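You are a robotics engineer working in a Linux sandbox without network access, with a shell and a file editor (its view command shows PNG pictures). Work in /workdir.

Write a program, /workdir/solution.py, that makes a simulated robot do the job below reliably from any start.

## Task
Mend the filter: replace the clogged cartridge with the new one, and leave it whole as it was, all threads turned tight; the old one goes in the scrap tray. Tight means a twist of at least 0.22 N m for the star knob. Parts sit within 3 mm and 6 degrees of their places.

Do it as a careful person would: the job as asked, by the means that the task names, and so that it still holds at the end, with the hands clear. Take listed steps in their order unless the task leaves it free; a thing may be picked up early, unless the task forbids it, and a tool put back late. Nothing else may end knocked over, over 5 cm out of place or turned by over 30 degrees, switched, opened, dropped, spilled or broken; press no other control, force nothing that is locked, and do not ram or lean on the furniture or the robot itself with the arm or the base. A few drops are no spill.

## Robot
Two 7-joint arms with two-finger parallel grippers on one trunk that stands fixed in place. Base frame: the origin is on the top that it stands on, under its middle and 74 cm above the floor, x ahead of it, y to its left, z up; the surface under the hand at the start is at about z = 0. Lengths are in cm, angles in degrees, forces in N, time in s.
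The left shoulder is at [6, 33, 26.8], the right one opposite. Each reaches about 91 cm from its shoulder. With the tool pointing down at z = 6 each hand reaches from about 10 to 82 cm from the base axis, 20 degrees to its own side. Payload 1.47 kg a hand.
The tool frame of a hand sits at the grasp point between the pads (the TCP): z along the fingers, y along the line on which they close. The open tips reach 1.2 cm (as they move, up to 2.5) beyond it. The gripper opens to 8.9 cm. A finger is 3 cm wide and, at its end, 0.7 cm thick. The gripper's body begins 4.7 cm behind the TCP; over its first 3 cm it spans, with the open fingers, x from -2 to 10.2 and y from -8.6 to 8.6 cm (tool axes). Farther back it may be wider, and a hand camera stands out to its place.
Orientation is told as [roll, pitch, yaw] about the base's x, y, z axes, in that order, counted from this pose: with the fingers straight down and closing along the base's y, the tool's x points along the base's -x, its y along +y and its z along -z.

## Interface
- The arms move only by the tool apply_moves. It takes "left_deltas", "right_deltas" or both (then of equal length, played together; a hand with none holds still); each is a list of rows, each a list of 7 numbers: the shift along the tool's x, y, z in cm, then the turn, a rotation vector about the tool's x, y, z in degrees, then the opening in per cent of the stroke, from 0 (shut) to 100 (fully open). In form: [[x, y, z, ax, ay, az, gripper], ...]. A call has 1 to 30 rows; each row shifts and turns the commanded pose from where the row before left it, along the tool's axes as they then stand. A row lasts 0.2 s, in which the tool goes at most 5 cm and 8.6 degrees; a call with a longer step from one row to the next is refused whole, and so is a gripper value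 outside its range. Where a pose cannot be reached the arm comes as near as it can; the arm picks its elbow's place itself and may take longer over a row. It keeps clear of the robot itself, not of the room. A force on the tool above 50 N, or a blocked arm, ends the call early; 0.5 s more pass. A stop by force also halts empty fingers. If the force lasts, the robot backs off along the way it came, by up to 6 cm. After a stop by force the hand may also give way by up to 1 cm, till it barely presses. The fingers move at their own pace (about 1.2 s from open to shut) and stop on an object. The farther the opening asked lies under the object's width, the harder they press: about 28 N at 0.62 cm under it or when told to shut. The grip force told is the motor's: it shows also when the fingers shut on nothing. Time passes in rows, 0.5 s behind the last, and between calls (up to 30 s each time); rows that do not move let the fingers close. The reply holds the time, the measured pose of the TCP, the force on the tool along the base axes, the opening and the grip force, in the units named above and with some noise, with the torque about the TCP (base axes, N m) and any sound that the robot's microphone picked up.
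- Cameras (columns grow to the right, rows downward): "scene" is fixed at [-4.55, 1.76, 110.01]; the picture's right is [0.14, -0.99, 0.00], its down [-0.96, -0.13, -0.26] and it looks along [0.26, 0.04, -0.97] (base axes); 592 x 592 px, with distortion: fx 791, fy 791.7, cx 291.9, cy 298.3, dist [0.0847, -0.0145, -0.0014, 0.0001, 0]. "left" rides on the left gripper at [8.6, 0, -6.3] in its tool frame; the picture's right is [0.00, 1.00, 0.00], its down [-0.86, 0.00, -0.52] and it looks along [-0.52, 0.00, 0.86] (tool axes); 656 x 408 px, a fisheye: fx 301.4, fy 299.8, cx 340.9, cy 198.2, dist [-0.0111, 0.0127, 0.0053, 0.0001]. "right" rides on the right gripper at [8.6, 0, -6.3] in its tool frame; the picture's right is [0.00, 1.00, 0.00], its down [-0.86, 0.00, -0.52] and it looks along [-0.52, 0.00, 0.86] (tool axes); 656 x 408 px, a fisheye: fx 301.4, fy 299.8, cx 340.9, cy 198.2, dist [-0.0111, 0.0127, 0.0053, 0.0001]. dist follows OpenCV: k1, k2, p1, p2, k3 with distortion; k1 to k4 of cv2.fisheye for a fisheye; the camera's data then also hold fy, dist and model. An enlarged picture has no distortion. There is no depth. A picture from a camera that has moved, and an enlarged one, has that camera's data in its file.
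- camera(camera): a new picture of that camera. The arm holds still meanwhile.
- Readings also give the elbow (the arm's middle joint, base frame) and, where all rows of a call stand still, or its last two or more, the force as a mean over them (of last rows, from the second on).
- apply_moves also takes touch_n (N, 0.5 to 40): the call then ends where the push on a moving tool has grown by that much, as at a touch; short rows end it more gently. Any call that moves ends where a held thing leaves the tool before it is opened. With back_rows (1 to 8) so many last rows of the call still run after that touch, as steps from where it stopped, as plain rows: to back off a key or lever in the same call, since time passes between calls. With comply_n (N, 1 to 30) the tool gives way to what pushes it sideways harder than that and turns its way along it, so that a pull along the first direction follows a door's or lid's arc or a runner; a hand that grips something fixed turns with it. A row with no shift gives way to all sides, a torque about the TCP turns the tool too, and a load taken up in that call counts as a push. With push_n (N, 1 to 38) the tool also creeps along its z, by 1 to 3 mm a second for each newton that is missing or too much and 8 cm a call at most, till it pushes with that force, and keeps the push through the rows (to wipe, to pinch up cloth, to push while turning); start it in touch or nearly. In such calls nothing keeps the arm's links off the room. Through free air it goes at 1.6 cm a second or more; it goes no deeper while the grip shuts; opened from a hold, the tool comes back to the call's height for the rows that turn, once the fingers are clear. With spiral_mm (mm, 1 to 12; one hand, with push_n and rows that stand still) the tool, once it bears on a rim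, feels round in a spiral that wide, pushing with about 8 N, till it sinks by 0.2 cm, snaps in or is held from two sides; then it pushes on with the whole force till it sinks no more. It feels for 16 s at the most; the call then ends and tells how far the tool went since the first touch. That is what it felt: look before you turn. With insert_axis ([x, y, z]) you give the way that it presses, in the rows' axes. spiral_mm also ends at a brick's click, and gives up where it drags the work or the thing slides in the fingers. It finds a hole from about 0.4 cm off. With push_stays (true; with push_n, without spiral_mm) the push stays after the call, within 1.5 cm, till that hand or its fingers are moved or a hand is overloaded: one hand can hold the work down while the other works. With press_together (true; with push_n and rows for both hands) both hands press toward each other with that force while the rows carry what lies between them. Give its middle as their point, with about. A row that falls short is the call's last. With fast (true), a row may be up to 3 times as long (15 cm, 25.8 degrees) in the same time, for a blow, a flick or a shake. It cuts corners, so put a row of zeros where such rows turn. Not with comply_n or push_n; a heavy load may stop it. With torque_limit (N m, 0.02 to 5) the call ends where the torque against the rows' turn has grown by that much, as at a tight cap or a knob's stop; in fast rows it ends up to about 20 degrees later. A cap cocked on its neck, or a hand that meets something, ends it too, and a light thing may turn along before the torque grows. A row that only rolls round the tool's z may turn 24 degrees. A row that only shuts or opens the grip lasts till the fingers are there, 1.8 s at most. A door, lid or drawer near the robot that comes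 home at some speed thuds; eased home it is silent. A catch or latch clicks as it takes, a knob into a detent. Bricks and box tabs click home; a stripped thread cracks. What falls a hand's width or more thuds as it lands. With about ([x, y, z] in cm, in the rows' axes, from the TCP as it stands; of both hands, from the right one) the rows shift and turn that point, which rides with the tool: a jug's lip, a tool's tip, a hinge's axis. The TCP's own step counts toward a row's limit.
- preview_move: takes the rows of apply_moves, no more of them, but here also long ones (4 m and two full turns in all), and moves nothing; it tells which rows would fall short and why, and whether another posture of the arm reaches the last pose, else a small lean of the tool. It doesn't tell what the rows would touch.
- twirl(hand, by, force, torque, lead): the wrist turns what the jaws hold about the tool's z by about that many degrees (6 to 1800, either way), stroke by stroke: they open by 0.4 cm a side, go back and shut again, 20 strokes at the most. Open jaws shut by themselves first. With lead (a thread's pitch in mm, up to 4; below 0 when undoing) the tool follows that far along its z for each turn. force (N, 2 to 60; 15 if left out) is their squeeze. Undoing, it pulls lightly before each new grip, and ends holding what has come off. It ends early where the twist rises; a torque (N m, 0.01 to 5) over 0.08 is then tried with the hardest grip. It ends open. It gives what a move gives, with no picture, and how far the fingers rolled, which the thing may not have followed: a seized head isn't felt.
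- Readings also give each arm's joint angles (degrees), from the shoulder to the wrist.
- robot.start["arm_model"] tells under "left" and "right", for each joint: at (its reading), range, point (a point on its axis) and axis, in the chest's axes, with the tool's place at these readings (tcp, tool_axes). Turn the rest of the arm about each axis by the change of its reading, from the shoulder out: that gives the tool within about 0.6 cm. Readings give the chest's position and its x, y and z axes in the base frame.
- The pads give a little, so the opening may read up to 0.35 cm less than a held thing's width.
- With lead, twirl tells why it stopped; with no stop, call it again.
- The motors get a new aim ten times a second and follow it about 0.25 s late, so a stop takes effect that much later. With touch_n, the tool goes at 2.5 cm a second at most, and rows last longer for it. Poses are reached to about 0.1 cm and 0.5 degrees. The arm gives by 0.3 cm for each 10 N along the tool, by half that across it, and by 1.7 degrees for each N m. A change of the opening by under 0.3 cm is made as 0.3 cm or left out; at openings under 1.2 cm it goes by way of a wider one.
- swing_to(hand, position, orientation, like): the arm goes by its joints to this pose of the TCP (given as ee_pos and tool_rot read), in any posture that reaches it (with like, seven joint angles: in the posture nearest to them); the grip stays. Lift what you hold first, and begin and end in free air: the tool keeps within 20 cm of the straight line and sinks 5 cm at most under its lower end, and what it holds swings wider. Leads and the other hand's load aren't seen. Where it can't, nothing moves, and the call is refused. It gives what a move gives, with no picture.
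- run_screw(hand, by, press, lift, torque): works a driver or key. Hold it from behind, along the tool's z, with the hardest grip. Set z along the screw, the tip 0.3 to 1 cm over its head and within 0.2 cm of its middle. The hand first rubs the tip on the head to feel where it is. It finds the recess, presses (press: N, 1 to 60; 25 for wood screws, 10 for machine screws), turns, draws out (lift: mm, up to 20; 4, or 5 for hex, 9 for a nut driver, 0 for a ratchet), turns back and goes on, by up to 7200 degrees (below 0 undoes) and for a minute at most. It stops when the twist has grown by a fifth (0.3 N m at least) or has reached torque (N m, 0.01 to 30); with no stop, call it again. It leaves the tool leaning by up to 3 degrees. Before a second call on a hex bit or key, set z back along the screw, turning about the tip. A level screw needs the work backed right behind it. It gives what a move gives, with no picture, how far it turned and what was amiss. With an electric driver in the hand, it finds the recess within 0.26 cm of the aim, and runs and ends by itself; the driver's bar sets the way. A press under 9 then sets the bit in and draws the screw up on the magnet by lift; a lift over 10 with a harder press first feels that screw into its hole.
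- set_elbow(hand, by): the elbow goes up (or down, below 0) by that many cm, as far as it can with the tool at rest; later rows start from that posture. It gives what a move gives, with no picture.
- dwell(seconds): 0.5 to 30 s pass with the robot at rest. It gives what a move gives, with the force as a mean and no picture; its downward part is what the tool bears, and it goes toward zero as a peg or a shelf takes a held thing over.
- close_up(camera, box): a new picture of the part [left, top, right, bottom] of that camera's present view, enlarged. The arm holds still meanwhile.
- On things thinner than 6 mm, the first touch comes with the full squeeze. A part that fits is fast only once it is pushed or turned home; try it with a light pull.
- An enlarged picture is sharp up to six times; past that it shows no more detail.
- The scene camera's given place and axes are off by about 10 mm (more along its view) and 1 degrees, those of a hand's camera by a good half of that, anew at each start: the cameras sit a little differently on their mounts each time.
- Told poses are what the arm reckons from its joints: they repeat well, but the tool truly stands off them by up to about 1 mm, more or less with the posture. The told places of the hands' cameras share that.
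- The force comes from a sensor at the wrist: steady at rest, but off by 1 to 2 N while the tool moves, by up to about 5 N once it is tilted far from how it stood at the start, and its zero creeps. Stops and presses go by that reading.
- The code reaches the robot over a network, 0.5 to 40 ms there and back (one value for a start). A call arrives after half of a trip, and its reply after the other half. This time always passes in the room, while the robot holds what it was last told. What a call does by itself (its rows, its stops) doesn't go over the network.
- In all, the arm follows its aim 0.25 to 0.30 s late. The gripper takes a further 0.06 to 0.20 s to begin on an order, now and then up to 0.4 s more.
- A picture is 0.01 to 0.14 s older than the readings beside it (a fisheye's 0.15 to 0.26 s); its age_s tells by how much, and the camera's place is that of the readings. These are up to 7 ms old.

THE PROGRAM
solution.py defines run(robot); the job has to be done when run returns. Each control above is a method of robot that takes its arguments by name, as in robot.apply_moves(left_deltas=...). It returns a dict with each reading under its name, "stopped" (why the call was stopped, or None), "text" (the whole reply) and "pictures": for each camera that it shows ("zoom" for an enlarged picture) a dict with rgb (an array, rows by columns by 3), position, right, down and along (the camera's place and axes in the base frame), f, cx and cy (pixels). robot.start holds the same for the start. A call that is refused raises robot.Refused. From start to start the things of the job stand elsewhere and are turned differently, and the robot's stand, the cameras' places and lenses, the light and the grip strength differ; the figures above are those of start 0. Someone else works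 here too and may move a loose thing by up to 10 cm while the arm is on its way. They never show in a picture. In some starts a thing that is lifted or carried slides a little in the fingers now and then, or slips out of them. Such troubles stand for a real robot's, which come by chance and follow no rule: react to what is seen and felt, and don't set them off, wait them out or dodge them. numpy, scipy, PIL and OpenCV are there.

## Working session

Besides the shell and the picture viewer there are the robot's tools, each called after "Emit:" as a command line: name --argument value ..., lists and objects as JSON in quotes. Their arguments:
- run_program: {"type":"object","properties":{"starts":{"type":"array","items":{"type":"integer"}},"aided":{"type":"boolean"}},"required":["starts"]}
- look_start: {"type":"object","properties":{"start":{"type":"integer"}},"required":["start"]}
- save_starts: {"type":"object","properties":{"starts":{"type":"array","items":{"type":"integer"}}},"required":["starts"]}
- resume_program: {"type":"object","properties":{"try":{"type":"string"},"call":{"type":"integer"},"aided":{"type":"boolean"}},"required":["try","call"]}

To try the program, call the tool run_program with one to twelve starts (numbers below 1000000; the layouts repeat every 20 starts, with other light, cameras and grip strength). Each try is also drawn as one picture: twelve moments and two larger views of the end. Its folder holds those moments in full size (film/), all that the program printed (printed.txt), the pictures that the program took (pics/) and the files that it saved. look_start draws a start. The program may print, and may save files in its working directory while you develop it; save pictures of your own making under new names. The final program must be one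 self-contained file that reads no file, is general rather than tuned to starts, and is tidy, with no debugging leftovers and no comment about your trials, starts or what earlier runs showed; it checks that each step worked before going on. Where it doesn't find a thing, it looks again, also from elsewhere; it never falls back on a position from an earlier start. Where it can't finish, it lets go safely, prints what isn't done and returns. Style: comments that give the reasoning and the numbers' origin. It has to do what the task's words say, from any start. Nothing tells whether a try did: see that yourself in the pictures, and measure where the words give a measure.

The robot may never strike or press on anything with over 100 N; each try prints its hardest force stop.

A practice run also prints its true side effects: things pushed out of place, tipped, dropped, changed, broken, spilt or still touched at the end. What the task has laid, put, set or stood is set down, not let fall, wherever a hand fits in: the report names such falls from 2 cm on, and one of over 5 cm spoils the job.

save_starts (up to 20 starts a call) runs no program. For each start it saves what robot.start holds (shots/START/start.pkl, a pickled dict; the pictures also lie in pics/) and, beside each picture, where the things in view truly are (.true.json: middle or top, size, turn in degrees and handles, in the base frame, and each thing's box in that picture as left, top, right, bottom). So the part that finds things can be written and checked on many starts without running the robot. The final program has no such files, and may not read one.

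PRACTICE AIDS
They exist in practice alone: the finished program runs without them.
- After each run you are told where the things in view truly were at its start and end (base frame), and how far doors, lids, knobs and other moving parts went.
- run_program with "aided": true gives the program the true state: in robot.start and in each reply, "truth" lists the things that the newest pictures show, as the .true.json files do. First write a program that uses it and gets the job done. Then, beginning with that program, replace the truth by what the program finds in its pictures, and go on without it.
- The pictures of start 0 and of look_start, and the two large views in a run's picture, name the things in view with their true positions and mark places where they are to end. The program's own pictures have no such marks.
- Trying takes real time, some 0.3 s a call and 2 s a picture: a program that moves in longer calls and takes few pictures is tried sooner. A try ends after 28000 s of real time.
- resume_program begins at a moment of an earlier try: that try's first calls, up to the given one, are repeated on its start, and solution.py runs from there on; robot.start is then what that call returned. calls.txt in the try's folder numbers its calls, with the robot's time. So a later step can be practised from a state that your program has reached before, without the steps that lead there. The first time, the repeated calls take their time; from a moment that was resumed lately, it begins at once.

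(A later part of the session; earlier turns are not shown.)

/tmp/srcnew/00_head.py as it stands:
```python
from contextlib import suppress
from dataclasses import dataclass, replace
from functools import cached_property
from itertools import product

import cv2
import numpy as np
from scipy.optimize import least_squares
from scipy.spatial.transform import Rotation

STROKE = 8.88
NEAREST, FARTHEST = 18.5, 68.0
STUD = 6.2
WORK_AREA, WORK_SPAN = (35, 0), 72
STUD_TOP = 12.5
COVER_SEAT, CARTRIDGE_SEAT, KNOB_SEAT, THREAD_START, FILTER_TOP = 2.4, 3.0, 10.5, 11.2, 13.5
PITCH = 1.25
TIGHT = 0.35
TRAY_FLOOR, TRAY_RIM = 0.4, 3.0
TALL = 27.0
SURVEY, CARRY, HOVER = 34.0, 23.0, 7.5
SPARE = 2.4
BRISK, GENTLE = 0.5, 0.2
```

View /workdir/v/a.png

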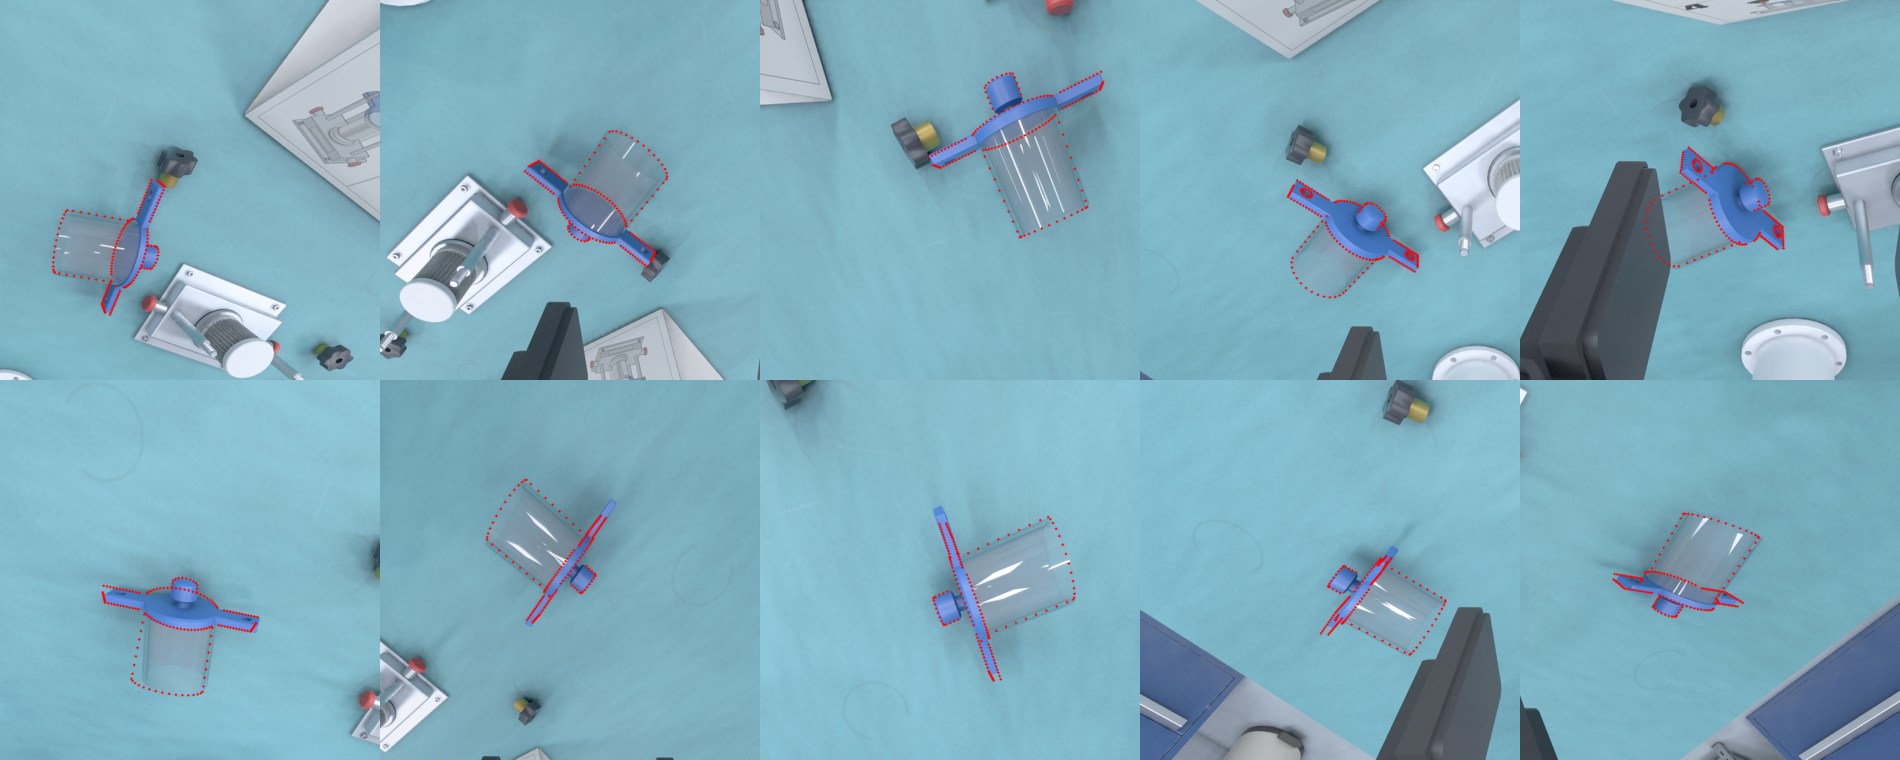

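```bash
cd /workdir && wc -l src/*.py && cat build.sh && cat src/00_head.py src/10_view.py src/20_shape.py
```

```text
   53 src/00_head.py
  171 src/10_view.py
  208 src/20_shape.py
  171 src/30_parts.py
   86 src/35_bench.py
  207 src/40_hand.py
  100 src/45_plan.py
  447 src/50_work.py
  306 src/60_job.py
 1749 total
#!/bin/bash
# build.sh [final | N (inject seed)]
cd /workdir; cat src/*.py > solution.py; [ "$1" = final ] || sed "s/^_INJECT = 0/_INJECT = ${1:-0}/" dev.py >> solution.py
python -c "exec(open('solution.py').read().replace('open(\"log.txt\", \"a\")','None'))" && wc -l solution.py
"""Mend the filter: both star knobs and the cover off, the clogged cartridge into the scrap tray,
the new one onto its seat, the cover and the knobs on again, and the knobs tight.

Each part is measured with a hand's camera, by laying its edges on those of an enlarged picture:
before it is gripped, while it is held and after it is let go. So a part that was moved, has slid
in the fingers or has fallen is noticed, looked for, stood upright and taken anew.

Lengths are in cm and angles in degrees, in the base frame. The sizes of the parts and of the
filter are as measured on them; where they stand is found in the pictures.
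"""
import re
from contextlib import suppress
from dataclasses import dataclass, field, replace
from functools import cached_property
from itertools import product

import cv2
import numpy as np
from scipy.optimize import least_squares
from scipy.spatial.distance import cdist
from scipy.spatial.transform import Rotation

# The robot
STROKE = 8.88                       # the gripper's full opening
TIP, FINGER = 2.5, 1.5              # how far the shut tips reach past the TCP; half their width
NEAREST, FARTHEST = 18.5, 68.0      # the ring round a shoulder that fingers reach pointing down
WORK_AREA, WORK_SPAN = (35, 0), 72  # the middle and half width of a square round both rings
# Leaning back farther, the gripper's body hangs lower than the tips; leaning forward farther,
# the wrist does. Past STEEP the wrist comes down low enough to need a clear lane.
LEAST_LEAN, STEEP, MOST_LEAN = -25, 30, 65

# The filter: how far its studs stand from its axis, and heights over the bench
STUD, STUD_TOP, FILTER_TOP = 6.2, 12.5, 13.5
COVER_SEAT, CARTRIDGE_SEAT, KNOB_SEAT = 2.4, 3.0, 10.5
BLOCK = np.array([7.5, 4.0, COVER_SEAT])  # half the length and width of its body, and its top
THREAD_START = 11.2                 # where a knob's foot comes to rest before it is turned
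PITCH = 1.25                        # of the studs' M8 thread, in mm
# Twists in N m: a good margin over the 0.22 asked for, yet under the 0.5 where the pads slip
SNUG, TIGHT = 0.35, 0.45

# The other things on the bench
TRAY_FLOOR, TRAY_RIM = 0.4, 3.0
TALL = 27.0                         # the leaflet on its easel

# Moving about
SURVEY = 34.0                       # the TCP's height for a wide view
CARRY = 23.0                        # its least in travel: the gripper's body clears the leaflet
HOVER = 7.5                         # over a grip: the tips clear the part, the camera sees it all
SPARE = 2.4                         # how much wider than a part the fingers open round it
NUDGE = 6.0                         # how far a part is pushed that lies too near something
BRISK, GENTLE = 0.5, 0.2            # cm a row going down: through free air, and onto a seat


# --------------------------------------------------------------------------
# Poses and pictures
# --------------------------------------------------------------------------

UP = np.array([0.0, 0.0, 1.0])
FINGERS_DOWN = np.diag([-1.0, 1.0, -1.0])  # the tool's axes at roll, pitch, yaw = 0


class Trouble(Exception):
    """A step failed in a way that trying again will not put right."""


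class Blocked(Trouble):
    """An arm did not get to a pose."""


class Slipped(Exception):
    """What the hand held has left it."""


def wrap(angle, period=360.0):
    return (angle + period / 2) % period - period / 2


def heading(vector):
    return np.degrees(np.arctan2(vector[1], vector[0]))


def direction(angle):
    return np.array([np.cos(np.radians(angle)), np.sin(np.radians(angle)), 0.0])


def unit(vector):
    return vector / np.linalg.norm(vector, axis=-1, keepdims=True)


def at_height(point, z):
    return np.array([point[0], point[1], z], float)


def apart(a, b):
    """The level distance between places."""
    return np.linalg.norm(np.asarray(a)[..., :2] - np.asarray(b)[..., :2], axis=-1)


def turned(rotation_vector):
    return Rotation.from_rotvec(rotation_vector, degrees=True).as_matrix()


def turn_of(matrix):
    return Rotation.from_matrix(matrix).as_rotvec(degrees=True)


def tool_down(yaw, lean=0.0):
    """Fingers down, the camera on the side away from yaw; lean raises the camera."""
    return turned(UP * yaw) @ FINGERS_DOWN @ turned([0, lean, 0])


def yaw_of(tool):
    """The yaw of a tool, from its closing line, which stays level when it leans."""
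    return wrap(heading(tool[:, 1]) - 90)


def lean_of(tool):
    return np.degrees(np.arctan2(tool[2, 0], -tool[2, 2]))


def along_sight(eye, point, z):
    """Where the line of sight through a point meets the height z."""
    return eye + (point - eye) * (z - eye[2]) / (point[2] - eye[2])


class View:
    """A picture with its camera. mount corrects the camera's told place (cm) and
    turn (degrees), both in the camera's own axes."""

    def __init__(self, picture, mount=np.zeros(6)):
        told = np.array([picture["right"], picture["down"], picture["along"]], float)
        self.picture = picture
        self.fingers = None  # the TCP, the tool's axes and the opening, where they hide a load
        self.rgb = picture["rgb"]
        self.position = np.array(picture["position"]) + mount[:3] @ told
        self.axes = turned(mount[3:]) @ told

    def project(self, points):
        """Base-frame points (..., 3) to pixels (..., 2); far outside if behind."""
        lens = self.picture
        x, y, z = np.moveaxis((points - self.position) @ self.axes.T, -1, 0)
        if lens.get("model") == "fisheye":
            r = np.hypot(x, y) + 1e-9
            angle = np.arctan2(r, z)
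            scale = angle * np.polyval([*lens["dist"][::-1], 1], angle ** 2) / r
            hidden = angle > 1.05  # the fisheye's image circle ends near 62 degrees
        else:
            scale = 1 / np.maximum(z, 1e-3)
            r2 = (x * x + y * y) * scale ** 2
            hidden = r2 > 9
            if "dist" in lens:
                hidden = r2 > 1  # beyond the picture, where the polynomial folds back
                scale = scale * (1 + lens["dist"][0] * r2 + lens["dist"][1] * r2 ** 2)
        pixels = np.stack([lens["cx"] + lens["f"] * x * scale,
                           lens["cy"] + lens.get("fy", lens["f"]) * y * scale], -1)
        return np.where(hidden[..., None], -1e4, pixels)

    def shows(self, pixels, margin=2):
        rows, columns = self.rgb.shape[:2]
        return ((pixels >= margin) & (pixels <= np.array([columns, rows]) - 1 - margin)).all(-1)

    def is_behind_fingers(self, points):
        """Each line of sight is tried at some depths within the fingers' width. A finger is
        0.7 cm thick at its tip, and thickens by a quarter of the way toward its knuckle."""
        if self.fingers is None:
            return np.zeros(len(points), bool)
        position, tool, gap = self.fingers
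        eye, sights = (self.position - position) @ tool, (points - self.position) @ tool
        shares = (np.linspace(-FINGER, FINGER, 5)[:, None] - eye[0]) / sights[:, 0]
        _, y, z = np.moveaxis(eye + shares[..., None] * sights, -1, 0)
        depth = np.abs(y) - gap / 2
        return ((np.abs(shares - 0.5) < 0.5) & (z < TIP) & (depth > 0) & (depth < 0.7 + (TIP - z) / 4)).any(0)

    def from_above(self, image, plan, z):
        """The image as it would look from straight above if all of it lay at height z."""
        return sample(image, self.project(plan.points(z)))

    @cached_property
    def colours(self):
        """Masks by hue and saturation. Whatever the light, the bench top stays near hue
        190 and saturation 0.5, the cover near hue 222 and the tray near hue 0."""
        smooth = cv2.GaussianBlur(self.rgb, (0, 0), 0.8).astype(np.float32) / 255
        hue, saturation, value = cv2.split(cv2.cvtColor(smooth, cv2.COLOR_RGB2HSV))
        bench = (hue > 165) & (hue < 206) & (saturation > 0.32) & (value > 0.12)
        level = np.median(value[bench]) if bench.any() else 0.5
        masks = {
            "bench": bench & (value > 0.4 * level),
            "blue": (hue > 210) & (hue < 245) & (saturation > 0.45) & (value > 0.3 * level),
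            "red": (np.abs(wrap(hue)) < 12) & (saturation > 0.35) & (value > 0.3 * level),
            "tan": (hue > 13) & (hue < 65) & (saturation > 0.12) & (value > 0.15 * level),
            "pale": (saturation < 0.27) & (value > 0.85 * level),
            "dark": (saturation < 0.33) & (value < 0.85 * level) | (value < 0.4 * level),
        }
        return {name: mask.astype(np.float32) for name, mask in masks.items()}

    def mask(self, colours):
        return np.max([self.colours[name] for name in colours], axis=0)


def sample(image, pixels):
    """The image at a 2-D array of pixels, interpolated; 0 outside."""
    pixels = pixels.astype(np.float32)
    return cv2.remap(image, pixels[..., 0], pixels[..., 1], cv2.INTER_LINEAR)


class Plan:
    """A square of the bench as a grid: x runs along the columns, y along the rows."""

    def __init__(self, centre, half, cell):
        self.cell = cell
        self.corner = np.array(centre[:2], float) - half
        steps = np.arange(round(2 * half / cell) + 1)
        self.places = self.place(np.dstack(np.meshgrid(steps, steps)))

    def points(self, z):
        return np.dstack([self.places, np.full(self.places.shape[:2], z)])

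    def place(self, cells):
        return self.corner + np.asarray(cells) * self.cell

    def cells(self, places):
        return (np.asarray(places)[..., :2] - self.corner) / self.cell


# --------------------------------------------------------------------------
# Measuring a part: its edges are laid on those in a picture
# --------------------------------------------------------------------------

class Pose:
    """Where a part is: the middle of its foot, and its axes (z through its top)."""

    def __init__(self, foot, axes=np.eye(3)):
        self.foot, self.axes = np.array(foot, float), axes

    def __call__(self, points):
        return self.foot + np.asarray(points) @ self.axes.T

    @property
    def tilt(self):
        return np.degrees(np.arccos(np.clip(self.axes[2, 2], -1, 1)))

    @property
    def spin(self):
        return heading(self.axes[:, 0])

    def upright(self, z):
        """Stood straight, with its foot at the height z."""
        return Pose(at_height(self.foot, z), turned(UP * self.spin))

    def shifted(self, shift):
        return Pose(self.foot + shift, self.axes)

    def turned_about(self, pivot, rotation):
        """Turned about a point of its own."""
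        axes = rotation @ self.axes
        return Pose(self(pivot) - axes @ pivot, axes)

    def spun(self, angle):
        return Pose(self.foot, self.axes @ turned(UP * angle))

    def seen_from(self, position, axes):
        return Pose((self.foot - position) @ axes, axes.T @ self.axes)

    def carried_by(self, position, axes):
        return Pose(position + axes @ self.foot, axes @ self.axes)


def ring(radius, count, x=0.0, lobe=0.0):
    """A circle, or with lobe a star of six lobes."""
    angles = np.linspace(0, 2 * np.pi, count, endpoint=False)
    radii = radius + lobe * np.cos(6 * angles)
    return np.c_[x + radii * np.cos(angles), radii * np.sin(angles), np.zeros(count)]


def oblong(half_length, half_width):
    along, across = np.linspace(-half_length, half_length, 50), np.linspace(-half_width, half_width, 10)
    half = np.r_[np.c_[along, np.full(50, -half_width)], np.c_[np.full(8, half_length), across[1:-1]]]
    return np.c_[np.r_[half, -half], np.zeros(2 * len(half))]


def edge(outline, z, *faces):
    """Edge points along a closed, anticlockwise outline at a height, as rows of point,
    tangent and the normals of the one or two faces that meet there."""
    points = outline + UP * z
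    tangents = unit(np.roll(points, -1, 0) - np.roll(points, 1, 0))
    upward = np.broadcast_to(UP, points.shape)
    normals = {"outside": np.cross(tangents, UP), "above": upward, "below": -upward}
    return np.stack([points, tangents, normals[faces[0]], normals[faces[-1]]], 1)


def wall(outline, low, high, count):
    """The like for the upright lines between the facets of a wall."""
    facets = np.cross(unit(np.roll(outline, -1, 0) - outline), UP)
    upward = np.broadcast_to(UP, outline.shape)
    return np.concatenate([np.stack([outline + UP * z, upward, facets, np.roll(facets, 1, 0)], 1)
                           for z in np.linspace(low, high, count)])


class Shape:
    """A part's creases, which show if either of their faces does; its contours, which show
    only against the background; the discs (height, radius) of it that hide what is behind
    them; and the turn about its axis after which it looks the same (0 for a round part)."""

    def __init__(self, creases, contours, discs, period=0):
        self.edges, self.discs, self.period = np.concatenate(creases + contours), discs, period
        self.is_crease = np.arange(len(self.edges)) < sum(map(len, creases))
        self.inside = np.concatenate([ring(0.7 * radius, 12) + UP * z for z, radius in discs])

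    def span(self, pose):
        """The heights of its lowest and highest point."""
        heights = pose(self.edges[:, 0])[:, 2]
        return heights.min(), heights.max()

    def outline(self, view, pose):
        """The edge points that show at a pose, with their pixels and normals in the picture."""
        points, tangents, face, other_face = np.moveaxis(self.edges, 1, 0)
        sight = (view.position - pose.foot) @ pose.axes - points
        one, other = (sight * face).sum(1) > 0, (sight * other_face).sum(1) > 0
        seen = np.where(self.is_crease, one | other, one ^ other)
        for z, radius in self.discs:
            share = (z - points[:, 2]) / (sight[:, 2] + 1e-9)
            through = np.hypot(*(points + share[:, None] * sight)[:, :2].T) < radius
            seen &= ~(through & (share > 1e-3) & (share < 1))
        points, tangents = points[seen], tangents[seen]
        pixels = view.project(pose(points))
        along = view.project(pose(points + 0.01 * tangents)) - pixels + 1e-9
        inside = view.shows(pixels) & ~view.is_behind_fingers(pose(points))
        return points[inside], pixels[inside], unit(along[inside, ::-1] * [1, -1])


class EdgeFit:
    """Finds the pose at which a shape's edges lie on those of a picture. The part turns
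    about its point pivot, and is about as far off as the place near."""

    def __init__(self, view, kind, pivot, near):
        self.view, self.kind, self.shape, self.pivot = view, kind, kind.shape, pivot
        self.mask = view.mask(kind.colours)
        ends = view.project(near + np.outer([0, 0.1], view.axes[0]))
        self.scale = 10 * np.linalg.norm(ends[1] - ends[0])  # pixels to the cm at the part
        self.coarse, self.fine = self.slopes(0.07), self.slopes(0.02)

    def slopes(self, blur):
        """How the three colours change per cm across and down the blurred picture. The
        logarithm makes an edge on the black knob count like one on the white cap."""
        smooth = cv2.GaussianBlur(np.log(self.view.rgb.astype(np.float32) + 25), (0, 0),
                                  max(0.8, blur * self.scale))
        return [cv2.Sobel(smooth, cv2.CV_32F, *order, scale=self.scale / 8) for order in ((1, 0), (0, 1))]

    @staticmethod
    def strength(slopes, pixels, normals):
        across, down = (sample(slope, pixels) for slope in slopes)
        return np.linalg.norm(across * normals[..., :1] + down * normals[..., 1:], axis=-1)

    def fill(self, pose, shifts=np.zeros((1, 3))):
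        """For each shift of a pose, the share of the part that has the part's colour."""
        points = pose(self.shape.inside)
        seen = ~self.view.is_behind_fingers(points)
        return sample(self.mask, self.view.project(points + shifts[:, None])) @ seen / max(seen.sum(), 1)

    def slide(self, pose, shifts):
        """The best of these shifts of a pose, with its rough merit."""
        points, _, normals = self.shape.outline(self.view, pose)
        if len(points) < 20:
            return -np.inf, pose
        pixels = self.view.project(pose(points[::2]) + shifts[:, None])
        merits = (np.tanh(self.strength(self.coarse, pixels, normals[::2]) / 1.5) - 0.5).sum(1)
        merits += 40 * self.fill(pose, shifts)
        return merits.max(), pose.shifted(shifts[merits.argmax()])

    def refine(self, guess, leeway, frame):
        """Draw each edge point to the nearest strong edge, in an ever narrower band. The part
        may shift and turn by about leeway along the axes of frame (0 holds it), and spin.
        Gives the pose, the share of its edges that the picture bears out, and how many there are."""
        leeway = np.r_[leeway, self.shape.period]
        step, free = np.zeros(7), np.flatnonzero(leeway)

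        def pose_at(values):
            step[free] = values
            return (guess.spun(step[6]).turned_about(self.pivot, turned(frame @ step[3:6]))
                    .shifted(frame @ step[:3]))

        def gaps(values):
            return ((self.view.project(pose_at(values)(points)) - found) * normals).sum(1) / self.scale

        values = step[free]
        for band in (0.25, 0.15, 0.1, 0.06, 0.06):
            points, pixels, normals = self.shape.outline(self.view, pose_at(values))
            if len(points) < 20:
                return guess, 0, 1000
            offsets = np.linspace(-band, band, 41)
            lines = pixels[:, None] + self.scale * offsets[:, None] * normals[:, None]
            strength = self.strength(self.fine, lines, normals[:, None])
            peaks = np.arange(len(points)), (strength * np.exp(-(offsets / band) ** 2)).argmax(1)
            found, weight = lines[peaks], np.tanh(strength[peaks] / 2.5)
            # Edges are good to about 0.2 mm; those farther off belong to something else.
            values = least_squares(lambda v: np.r_[gaps(v) * weight / 0.02, v / leeway[free]],
                                   values, loss="soft_l1", x_scale=leeway[free], max_nfev=8).x
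        # Points that pile up, as on a circle seen edge-on, count as one.
        counts = 1 / np.exp(-(cdist(pixels, pixels) / self.scale * 40 / self.kind.height) ** 2).sum(1)
        support = np.average(weight * np.exp(-(gaps(values) / 0.04) ** 2), weights=counts)
        return pose_at(values), support, counts.sum()

    def best(self, groups, shifts, leeway, frame=np.eye(3), steadiness=0):
        """The pose that explains most of the picture, and the share of its edges borne out;
        none counts where the part's colour is lacking. Guesses come in groups, and the most
        promising of each are followed up, as is the very first just as it is. Each of the
        first 5 degrees by which a pose tilts away from that one costs it steadiness points."""
        kind, starts = self.kind, [groups[0][0]]
        for guesses in groups:
            tries = sorted((self.slide(guess, shifts) for guess in guesses), key=lambda one: -one[0])
            starts += [pose for _, pose in tries[:max(3, 10 // len(groups))]]

        def merit(fit):
            pose, support, count = fit
            tilt = np.degrees(np.linalg.norm(pose.axes[:, 2] - starts[0].axes[:, 2]))
            return ((support - 0.9 * kind.sure) * count + (15 + 100 * kind.least_fill) * self.fill(pose)[0]
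                    - steadiness * min(tilt, 5))

        pose, support, _ = max((self.refine(pose, leeway, frame) for pose in starts), key=merit)
        return pose, support * (self.fill(pose)[0] >= kind.least_fill)


def spread(reach, step):
    """Steps to both sides, the smallest first."""
    count = int(np.ceil(reach / step))
    return np.array(sorted(np.arange(-count, count + 1) * step, key=abs))


def grid(first, second, axes=np.eye(3)[:2]):
    return np.array(list(product(first, second))) @ axes
```

```bash
cd /workdir && cat src/30_parts.py src/35_bench.py
```

```text
# --------------------------------------------------------------------------
# The parts, and how they are found in a picture
# --------------------------------------------------------------------------

@dataclass(frozen=True)
class Grip:
    """Where the fingers can close on a part."""
    height: float           # of the TCP, along the part's axis from its foot
    width: float
    tilts: tuple            # the least and the greatest tilt of the part at which it serves
    endwise: bool = False   # whether they close along that axis instead of across it
    clear: float = 0.1      # how far the tips stay above the part's lowest point


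@dataclass(frozen=True)
class Kind:
    """A kind of part. Heights count from its foot."""
    shape: Shape
    colours: tuple      # the masks in which it shows
    top: tuple          # the height and radius of its round top
    middle: float       # the height about which its colour gathers, however it lies
    height: float
    reach: float        # how far it stands out from its axis
    grip: Grip          # by which it is fitted
    other_grips: tuple  # for where it has fallen over
    rests: tuple        # the tilts at which it can rest on a level top
    propped: tuple      # more tilts to try, for where it leans on something
    sure: float         # the share of its edges that a picture must bear out
    least_fill: float = 0  # the share of it that shows in its colour, even in the hand's shadow

    def box(self, pose, margin):
        """The corners of a box that holds the part with some room to spare."""
        across = self.top[1] + margin
        return pose(list(product((-self.reach - margin, self.reach + margin), (-across, across),
                                 (-margin, self.height + margin))))

    def spins(self, pose, step):
        return [pose.spun(angle) for angle in spread(self.shape.period / 2, step)]


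def cover_shape():
    """Blue on blue shows poorly, so of the lid only the contours and the holes count."""
    lid, bar, head, bowl = ring(3.7, 60), oblong(7.4, 1.2), ring(1.25, 20), ring(3.35, 30)
    beside, beyond = np.abs(lid[:, 1]) > 1.5, np.abs(bar[:, 0]) > 3.8
    return Shape([edge(ring(0.55, 16, x), 8.1, "above") for x in (-STUD, STUD)],
                 [edge(lid, 7.95, "outside", "above")[beside], edge(lid, 7.3, "outside", "below")[beside],
                  edge(bar, 8.0, "outside", "above")[beyond], edge(bar, 7.45, "outside", "below")[beyond],
                  edge(head, 10.45, "outside", "above"), wall(head, 9.2, 10.3, 4),
                  edge(bowl, 0, "outside", "below"), wall(bowl, 0.5, 6.5, 8)],
                 discs=[(8.0, 3.6), (10.4, 1.2)], period=180)


def knob_shape():
    """A black star on a brass hub, with a bore through both."""
    star, hub = ring(1.586, 60, lobe=0.193), ring(0.925, 36)
    return Shape([edge(star, 3.0, "outside", "above"), edge(star, 1.68, "outside", "below"),
                  edge(ring(0.42, 36), 3.0, "above"), edge(hub, 0, "outside", "below"),
                  edge(ring(0.42, 36), 0, "below")],
                 [wall(hub, 0.1, 1.6, 10), wall(star, 1.9, 2.8, 5)],
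                 discs=[(0.0, 0.9), (0.8, 0.9), (1.68, 1.5), (2.3, 1.38), (3.0, 1.38)], period=60)


def cartridge_shape():
    """Pleats between two caps."""
    cap = ring(2.5, 60)
    return Shape([edge(cap, 6.3, "outside", "above"), edge(cap, 5.68, "outside"),
                  edge(cap, 0.7, "outside"), edge(cap, 0, "outside", "below")],
                 [wall(cap, 0.15, 0.55, 2), wall(cap, 5.85, 6.2, 2), wall(ring(2.35, 30), 1, 5.4, 16)],
                 discs=[(0.5, 2.4), (5.9, 2.4)])


# The grips are high enough that the tips clear the bench (knob) and the lid (cover), and that the
# gripper's body clears the studs (cartridge). A knob on its head is taken by its hub.
KNOB = Kind(knob_shape(), ("dark", "tan"), top=(3.0, 1.5), middle=2.0, height=3.0, reach=1.8,
            grip=Grip(2.8, 3.4, (0, 130)),
            other_grips=(Grip(0.6, 1.85, (130, 180), clear=1.45), Grip(1.5, 3.0, (45, 130), endwise=True)),
            rests=(0, 65, 90, 180), propped=(20,), sure=0.58)
COVER = Kind(cover_shape(), ("blue",), top=(8.1, 3.7), middle=8.0, height=10.5, reach=7.4,
             grip=Grip(10.8, 2.5, (0, 110)), other_grips=(Grip(2.5, 6.7, (45, 180)),),
             rests=(0, 88, 135), propped=(18,), sure=0.33, least_fill=0.5)
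NEW = Kind(cartridge_shape(), ("pale",), top=(6.4, 2.5), middle=3.2, height=6.4, reach=2.5,
           grip=Grip(5.5, 4.9, (0, 135)),
           other_grips=(Grip(3.2, 4.75, (45, 135)), Grip(0.9, 4.9, (45, 180)),
                        Grip(3.2, 6.4, (45, 135), endwise=True)),
           rests=(0, 90, 180), propped=(18, 36, 54, 72), sure=0.56)
OLD = replace(NEW, colours=("tan",))
SURE_IN_HAND = 0.56             # the share of its edges for any part that is held
FREE = [3, 3, 0.5, 10, 10, 20]  # the leeway of a part that lies loose, along and about x, y and z


def disc(radius, cell):
    """A round window for filters on a plan."""
    steps = np.sort(spread(radius, cell))
    return (np.hypot(*np.meshgrid(steps, steps)) <= radius).astype(np.uint8)


def sightings(view, kind, z, lead):
    """Points at which a part of this kind may show if it rests at the height z, the likeliest
    first: its colours gather in a patch of its size, with bench round it, and near a lead."""
    plan = Plan(WORK_AREA, WORK_SPAN, 0.4)
    height, radius = kind.top
    mask, bench = (view.from_above(view.mask(colours), plan, z + height)
                   for colours in (kind.colours, ["bench"]))
    size = radius / plan.cell
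    patch = cv2.GaussianBlur(mask, (0, 0), 0.6 * size) - cv2.GaussianBlur(mask, (0, 0), 1.5 * size)
    bench = cv2.GaussianBlur(bench, (0, 0), 6 / plan.cell)
    peaks = (patch == cv2.dilate(patch, disc(radius, plan.cell))) & (patch > 0.1) & (bench > 0.1)
    merit = patch + bench - (0 if lead is None else apart(plan.places, lead) / 100)
    return list(plan.points(z + height)[peaks][np.argsort(-merit[peaks])])


def fit_standing(view, kind, guess, reach, rise):
    """The pose of a part that stands within reach of a guess, and within rise of its height."""
    top, steps = UP * kind.top[0], spread(reach, 0.15)
    return EdgeFit(view, kind, top, guess(top)).best([kind.spins(guess, 6)], grid(steps, steps), [3, 3, rise, 0, 0, 0])


def fit_lying(view, kind, guess, reach):
    """The like for a part that does not stand straight. It may have rolled, and its tilt is
    in doubt if it was seen from afar."""
    middle, steps = UP * kind.middle, spread(reach, 0.15)
    groups = [kind.spins(guess, 10),
              [guess.turned_about(middle, turned(12 * direction(angle))) for angle in range(0, 360, 45)]]
    return EdgeFit(view, kind, middle, guess(middle)).best(groups, grid(steps, steps), FREE)


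def fit_fallen(view, kind, point, floors):
    """The pose of a part that shows at a point, and rests in any way on one of these heights.
    Of its spins only those are tried that bring it lowest."""
    middle, steps = UP * kind.middle, spread(1.3 + kind.reach / 3, 0.2)

    def guesses(tilt):
        poses = kind.spins(Pose([0, 0, 0], turned([tilt, 0, 0])), 10)
        rises = [pose(middle)[2] - kind.shape.span(pose)[0] for pose in poses]
        bearings = np.linspace(0, 360, 1 + int(30 * np.sin(np.radians(tilt))), endpoint=False)
        for (pose, rise), floor, bearing in product(zip(poses, rises), floors, bearings):
            if rise < min(rises) + 0.07:
                axes = turned(UP * bearing) @ pose.axes
                yield Pose(along_sight(view.position, point, floor + rise) - axes @ middle, axes)

    groups = [list(guesses(tilt)) for tilt in kind.rests + kind.propped]
    pose, _ = EdgeFit(view, kind, middle, point).best(groups, grid(steps, steps), FREE)
    return fit_lying(view, kind, pose, 0.45)


def right_way_round(view, kind, pose):
    """A cartridge's ends differ only by the hole in its foot, 2.1 cm wide, whose rim makes an
    edge of 4 or more where the plain top has 1 at most. Where no end shows, the pose stays."""
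    other = pose.turned_about(UP * kind.middle, turned(180 * pose.axes[:, 0]))
    for foot_first, top_first in ((pose, other), (other, pose)):
        if not kind.shape.period and unit(foot_first.foot - view.position) @ foot_first.axes[:, 2] > 0.25:
            fit = EdgeFit(view, kind, UP * kind.middle, foot_first.foot)
            rims = view.project(foot_first([ring(radius, 36) for radius in np.linspace(0.8, 1.3, 11)]))
            normals = unit((np.roll(rims, -1, 1) - np.roll(rims, 1, 1))[..., ::-1] * [1, -1] + 1e-9)
            return foot_first if np.median(fit.strength(fit.fine, rims, normals).max(0)) > 2.2 else top_first
    return pose


def fit_held(view, kind, guess, pivot, tool, swing):
    """The pose of a part whose point pivot was between the pads. There it can only slide
    along the tool's x and z, swing about its y, and spin. Colours fail in the hand's shadow,
    and a chamfer can pass for a swing of a few degrees, so that takes clear evidence."""
    kind = replace(kind, sure=SURE_IN_HAND, least_fill=0)
    spins = [guess.spun(angle) for angle in spread(min(kind.shape.period, 24), 6)]
    swings = [pose.turned_about(pivot, turned(tool[:, 1] * angle))
              for angle, pose in product(spread(swing, 6)[1:], spins)]
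    shifts = grid(spread(swing / 40, 0.15), np.arange(-0.4, 2.1, 0.15), tool.T[[0, 2]])
    return EdgeFit(view, kind, pivot, guess(pivot)).best([spins, swings], shifts, [1, 0.2, 2, 0.3, 15, 0],
                                                         tool, steadiness=1.5)


# --------------------------------------------------------------------------
# The bench: where there is room, and where the tray is
# --------------------------------------------------------------------------

def hand_outline(gap):
    """Points of the underside of the hand at an opening, in the tool's axes: the finger tips,
    their knuckles, the gripper's body, the camera and the wrist."""
    blocks = [(-FINGER, FINGER, gap / 2 + 0.9, 2.2), (-FINGER, FINGER, gap / 2 + 3.9, -2.5),
              (-2, 10.2, 8.6, -4.7), (10, 13, 3, -6), (-6, -2, 5, -12)]
    return np.array([(x, y, z) for near, far, side, z in blocks
                     for x in np.linspace(near, far, 6) for y in np.linspace(-side, side, 9)])


class Bench:
    """What the hands' pictures have shown of the bench top."""

    def __init__(self):
        self.plan = Plan(WORK_AREA, WORK_SPAN, 1.0)
        self.bare = np.zeros(self.plan.places.shape[:2], bool)
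        self.red = self.bare.copy()

    def survey(self, view):
        """Specks of the right colour, as on the leaflet, do not count."""
        for seen, colour, z in ((self.bare, "bench", 0), (self.red, "red", TRAY_RIM / 2)):
            share = view.from_above(view.colours[colour], self.plan, z)
            seen |= cv2.morphologyEx(share, cv2.MORPH_OPEN, np.ones((5, 5))) > 0.9

    def footprint(self, item):
        corners = np.round(self.plan.cells(item.pose(item.kind.shape.edges[:, 0]))).astype(np.int32)
        covered = cv2.fillConvexPoly(np.zeros(self.bare.shape, np.uint8), cv2.convexHull(corners), 1)
        return cv2.dilate(covered, np.ones((3, 3))) > 0

    def heights(self, body, items, without=None):
        """How high things may stand on each cell, given the filter's body and the items.
        What has never been seen bare is taken for tall, unless it is a small patch."""
        along, across = np.abs(np.moveaxis((self.plan.places - body.foot[:2]) @ body.axes[:2, :2], -1, 0))
        unseen = ~self.bare & ~self.red & ((along > 12) | (across > 7))
        if without:
            unseen &= ~self.footprint(without)
        unseen = cv2.morphologyEx(unseen.astype(np.uint8), cv2.MORPH_OPEN, np.ones((3, 3)))
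        tall = cv2.morphologyEx(unseen, cv2.MORPH_OPEN, disc(6, self.plan.cell))
        layers = [
            (np.hypot(along - STUD, across) < 2.2, STUD_TOP),
            ((along < 8) & (across < 4.4) | (along < 10.5) & (across < 1.5), COVER_SEAT),  # block, ports
            ((along < 8.2) & (across < 6), 0.7),  # the plate under it
            # A tall thing's patch takes in the bench that it hides, so its border counts as lower.
            (tall > 0, np.minimum(NEW.height + 3 * self.room(tall == 0), TALL)),
            (self.room(~self.red) > 3.5, TRAY_FLOOR),
            (self.red, TRAY_RIM),
            (unseen > 0, NEW.height),
        ]
        heights = np.select(*zip(*layers), 0).astype(np.float32)
        for item in items:
            if item is not without:
                heights = np.maximum(heights, self.footprint(item) * np.float32(item.kind.shape.span(item.pose)[1]))
        return heights

    def under(self, values, places):
        """The values of the cells at these places."""
        return sample(values, self.plan.cells(places).reshape(1, -1, 2)).reshape(np.shape(places)[:-1])

    def crowding(self, heights, points):
        """A cost for how these points dip into things: a deep dip anywhere is likely to be a
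        touch, and where there is no way without one, the fewer the better."""
        dips = np.maximum(self.under(heights, points) - points[:, 2], 0)
        return 25 * min(dips.max(), 2) + 50 * dips.mean()

    def tallest(self, heights, start, end, radius):
        """The greatest height within a radius of the straight way."""
        return self.under(cv2.dilate(heights, disc(radius, self.plan.cell)), np.linspace(start, end, 40)).max()

    def room(self, taken):
        """For each cell, how far it is to the nearest that is taken."""
        return self.plan.cell * cv2.distanceTransform((~taken).astype(np.uint8), cv2.DIST_L2, 5)

    def tray_room(self, view):
        """For each cell, how far it lies inside the tray as this picture shows it. The tray
        is the one large red thing; its hull bridges what the fingers hide."""
        red = view.from_above(view.colours["red"], self.plan, TRAY_RIM / 2) > 0.5
        patches, _ = cv2.findContours(red.astype(np.uint8), cv2.RETR_EXTERNAL, cv2.CHAIN_APPROX_SIMPLE)
        inside = np.zeros(red.shape, np.uint8)
        if patches:
            cv2.fillConvexPoly(inside, cv2.convexHull(max(patches, key=cv2.contourArea)), 1)
        return self.room(inside == 0) - self.plan.cell / 2
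```

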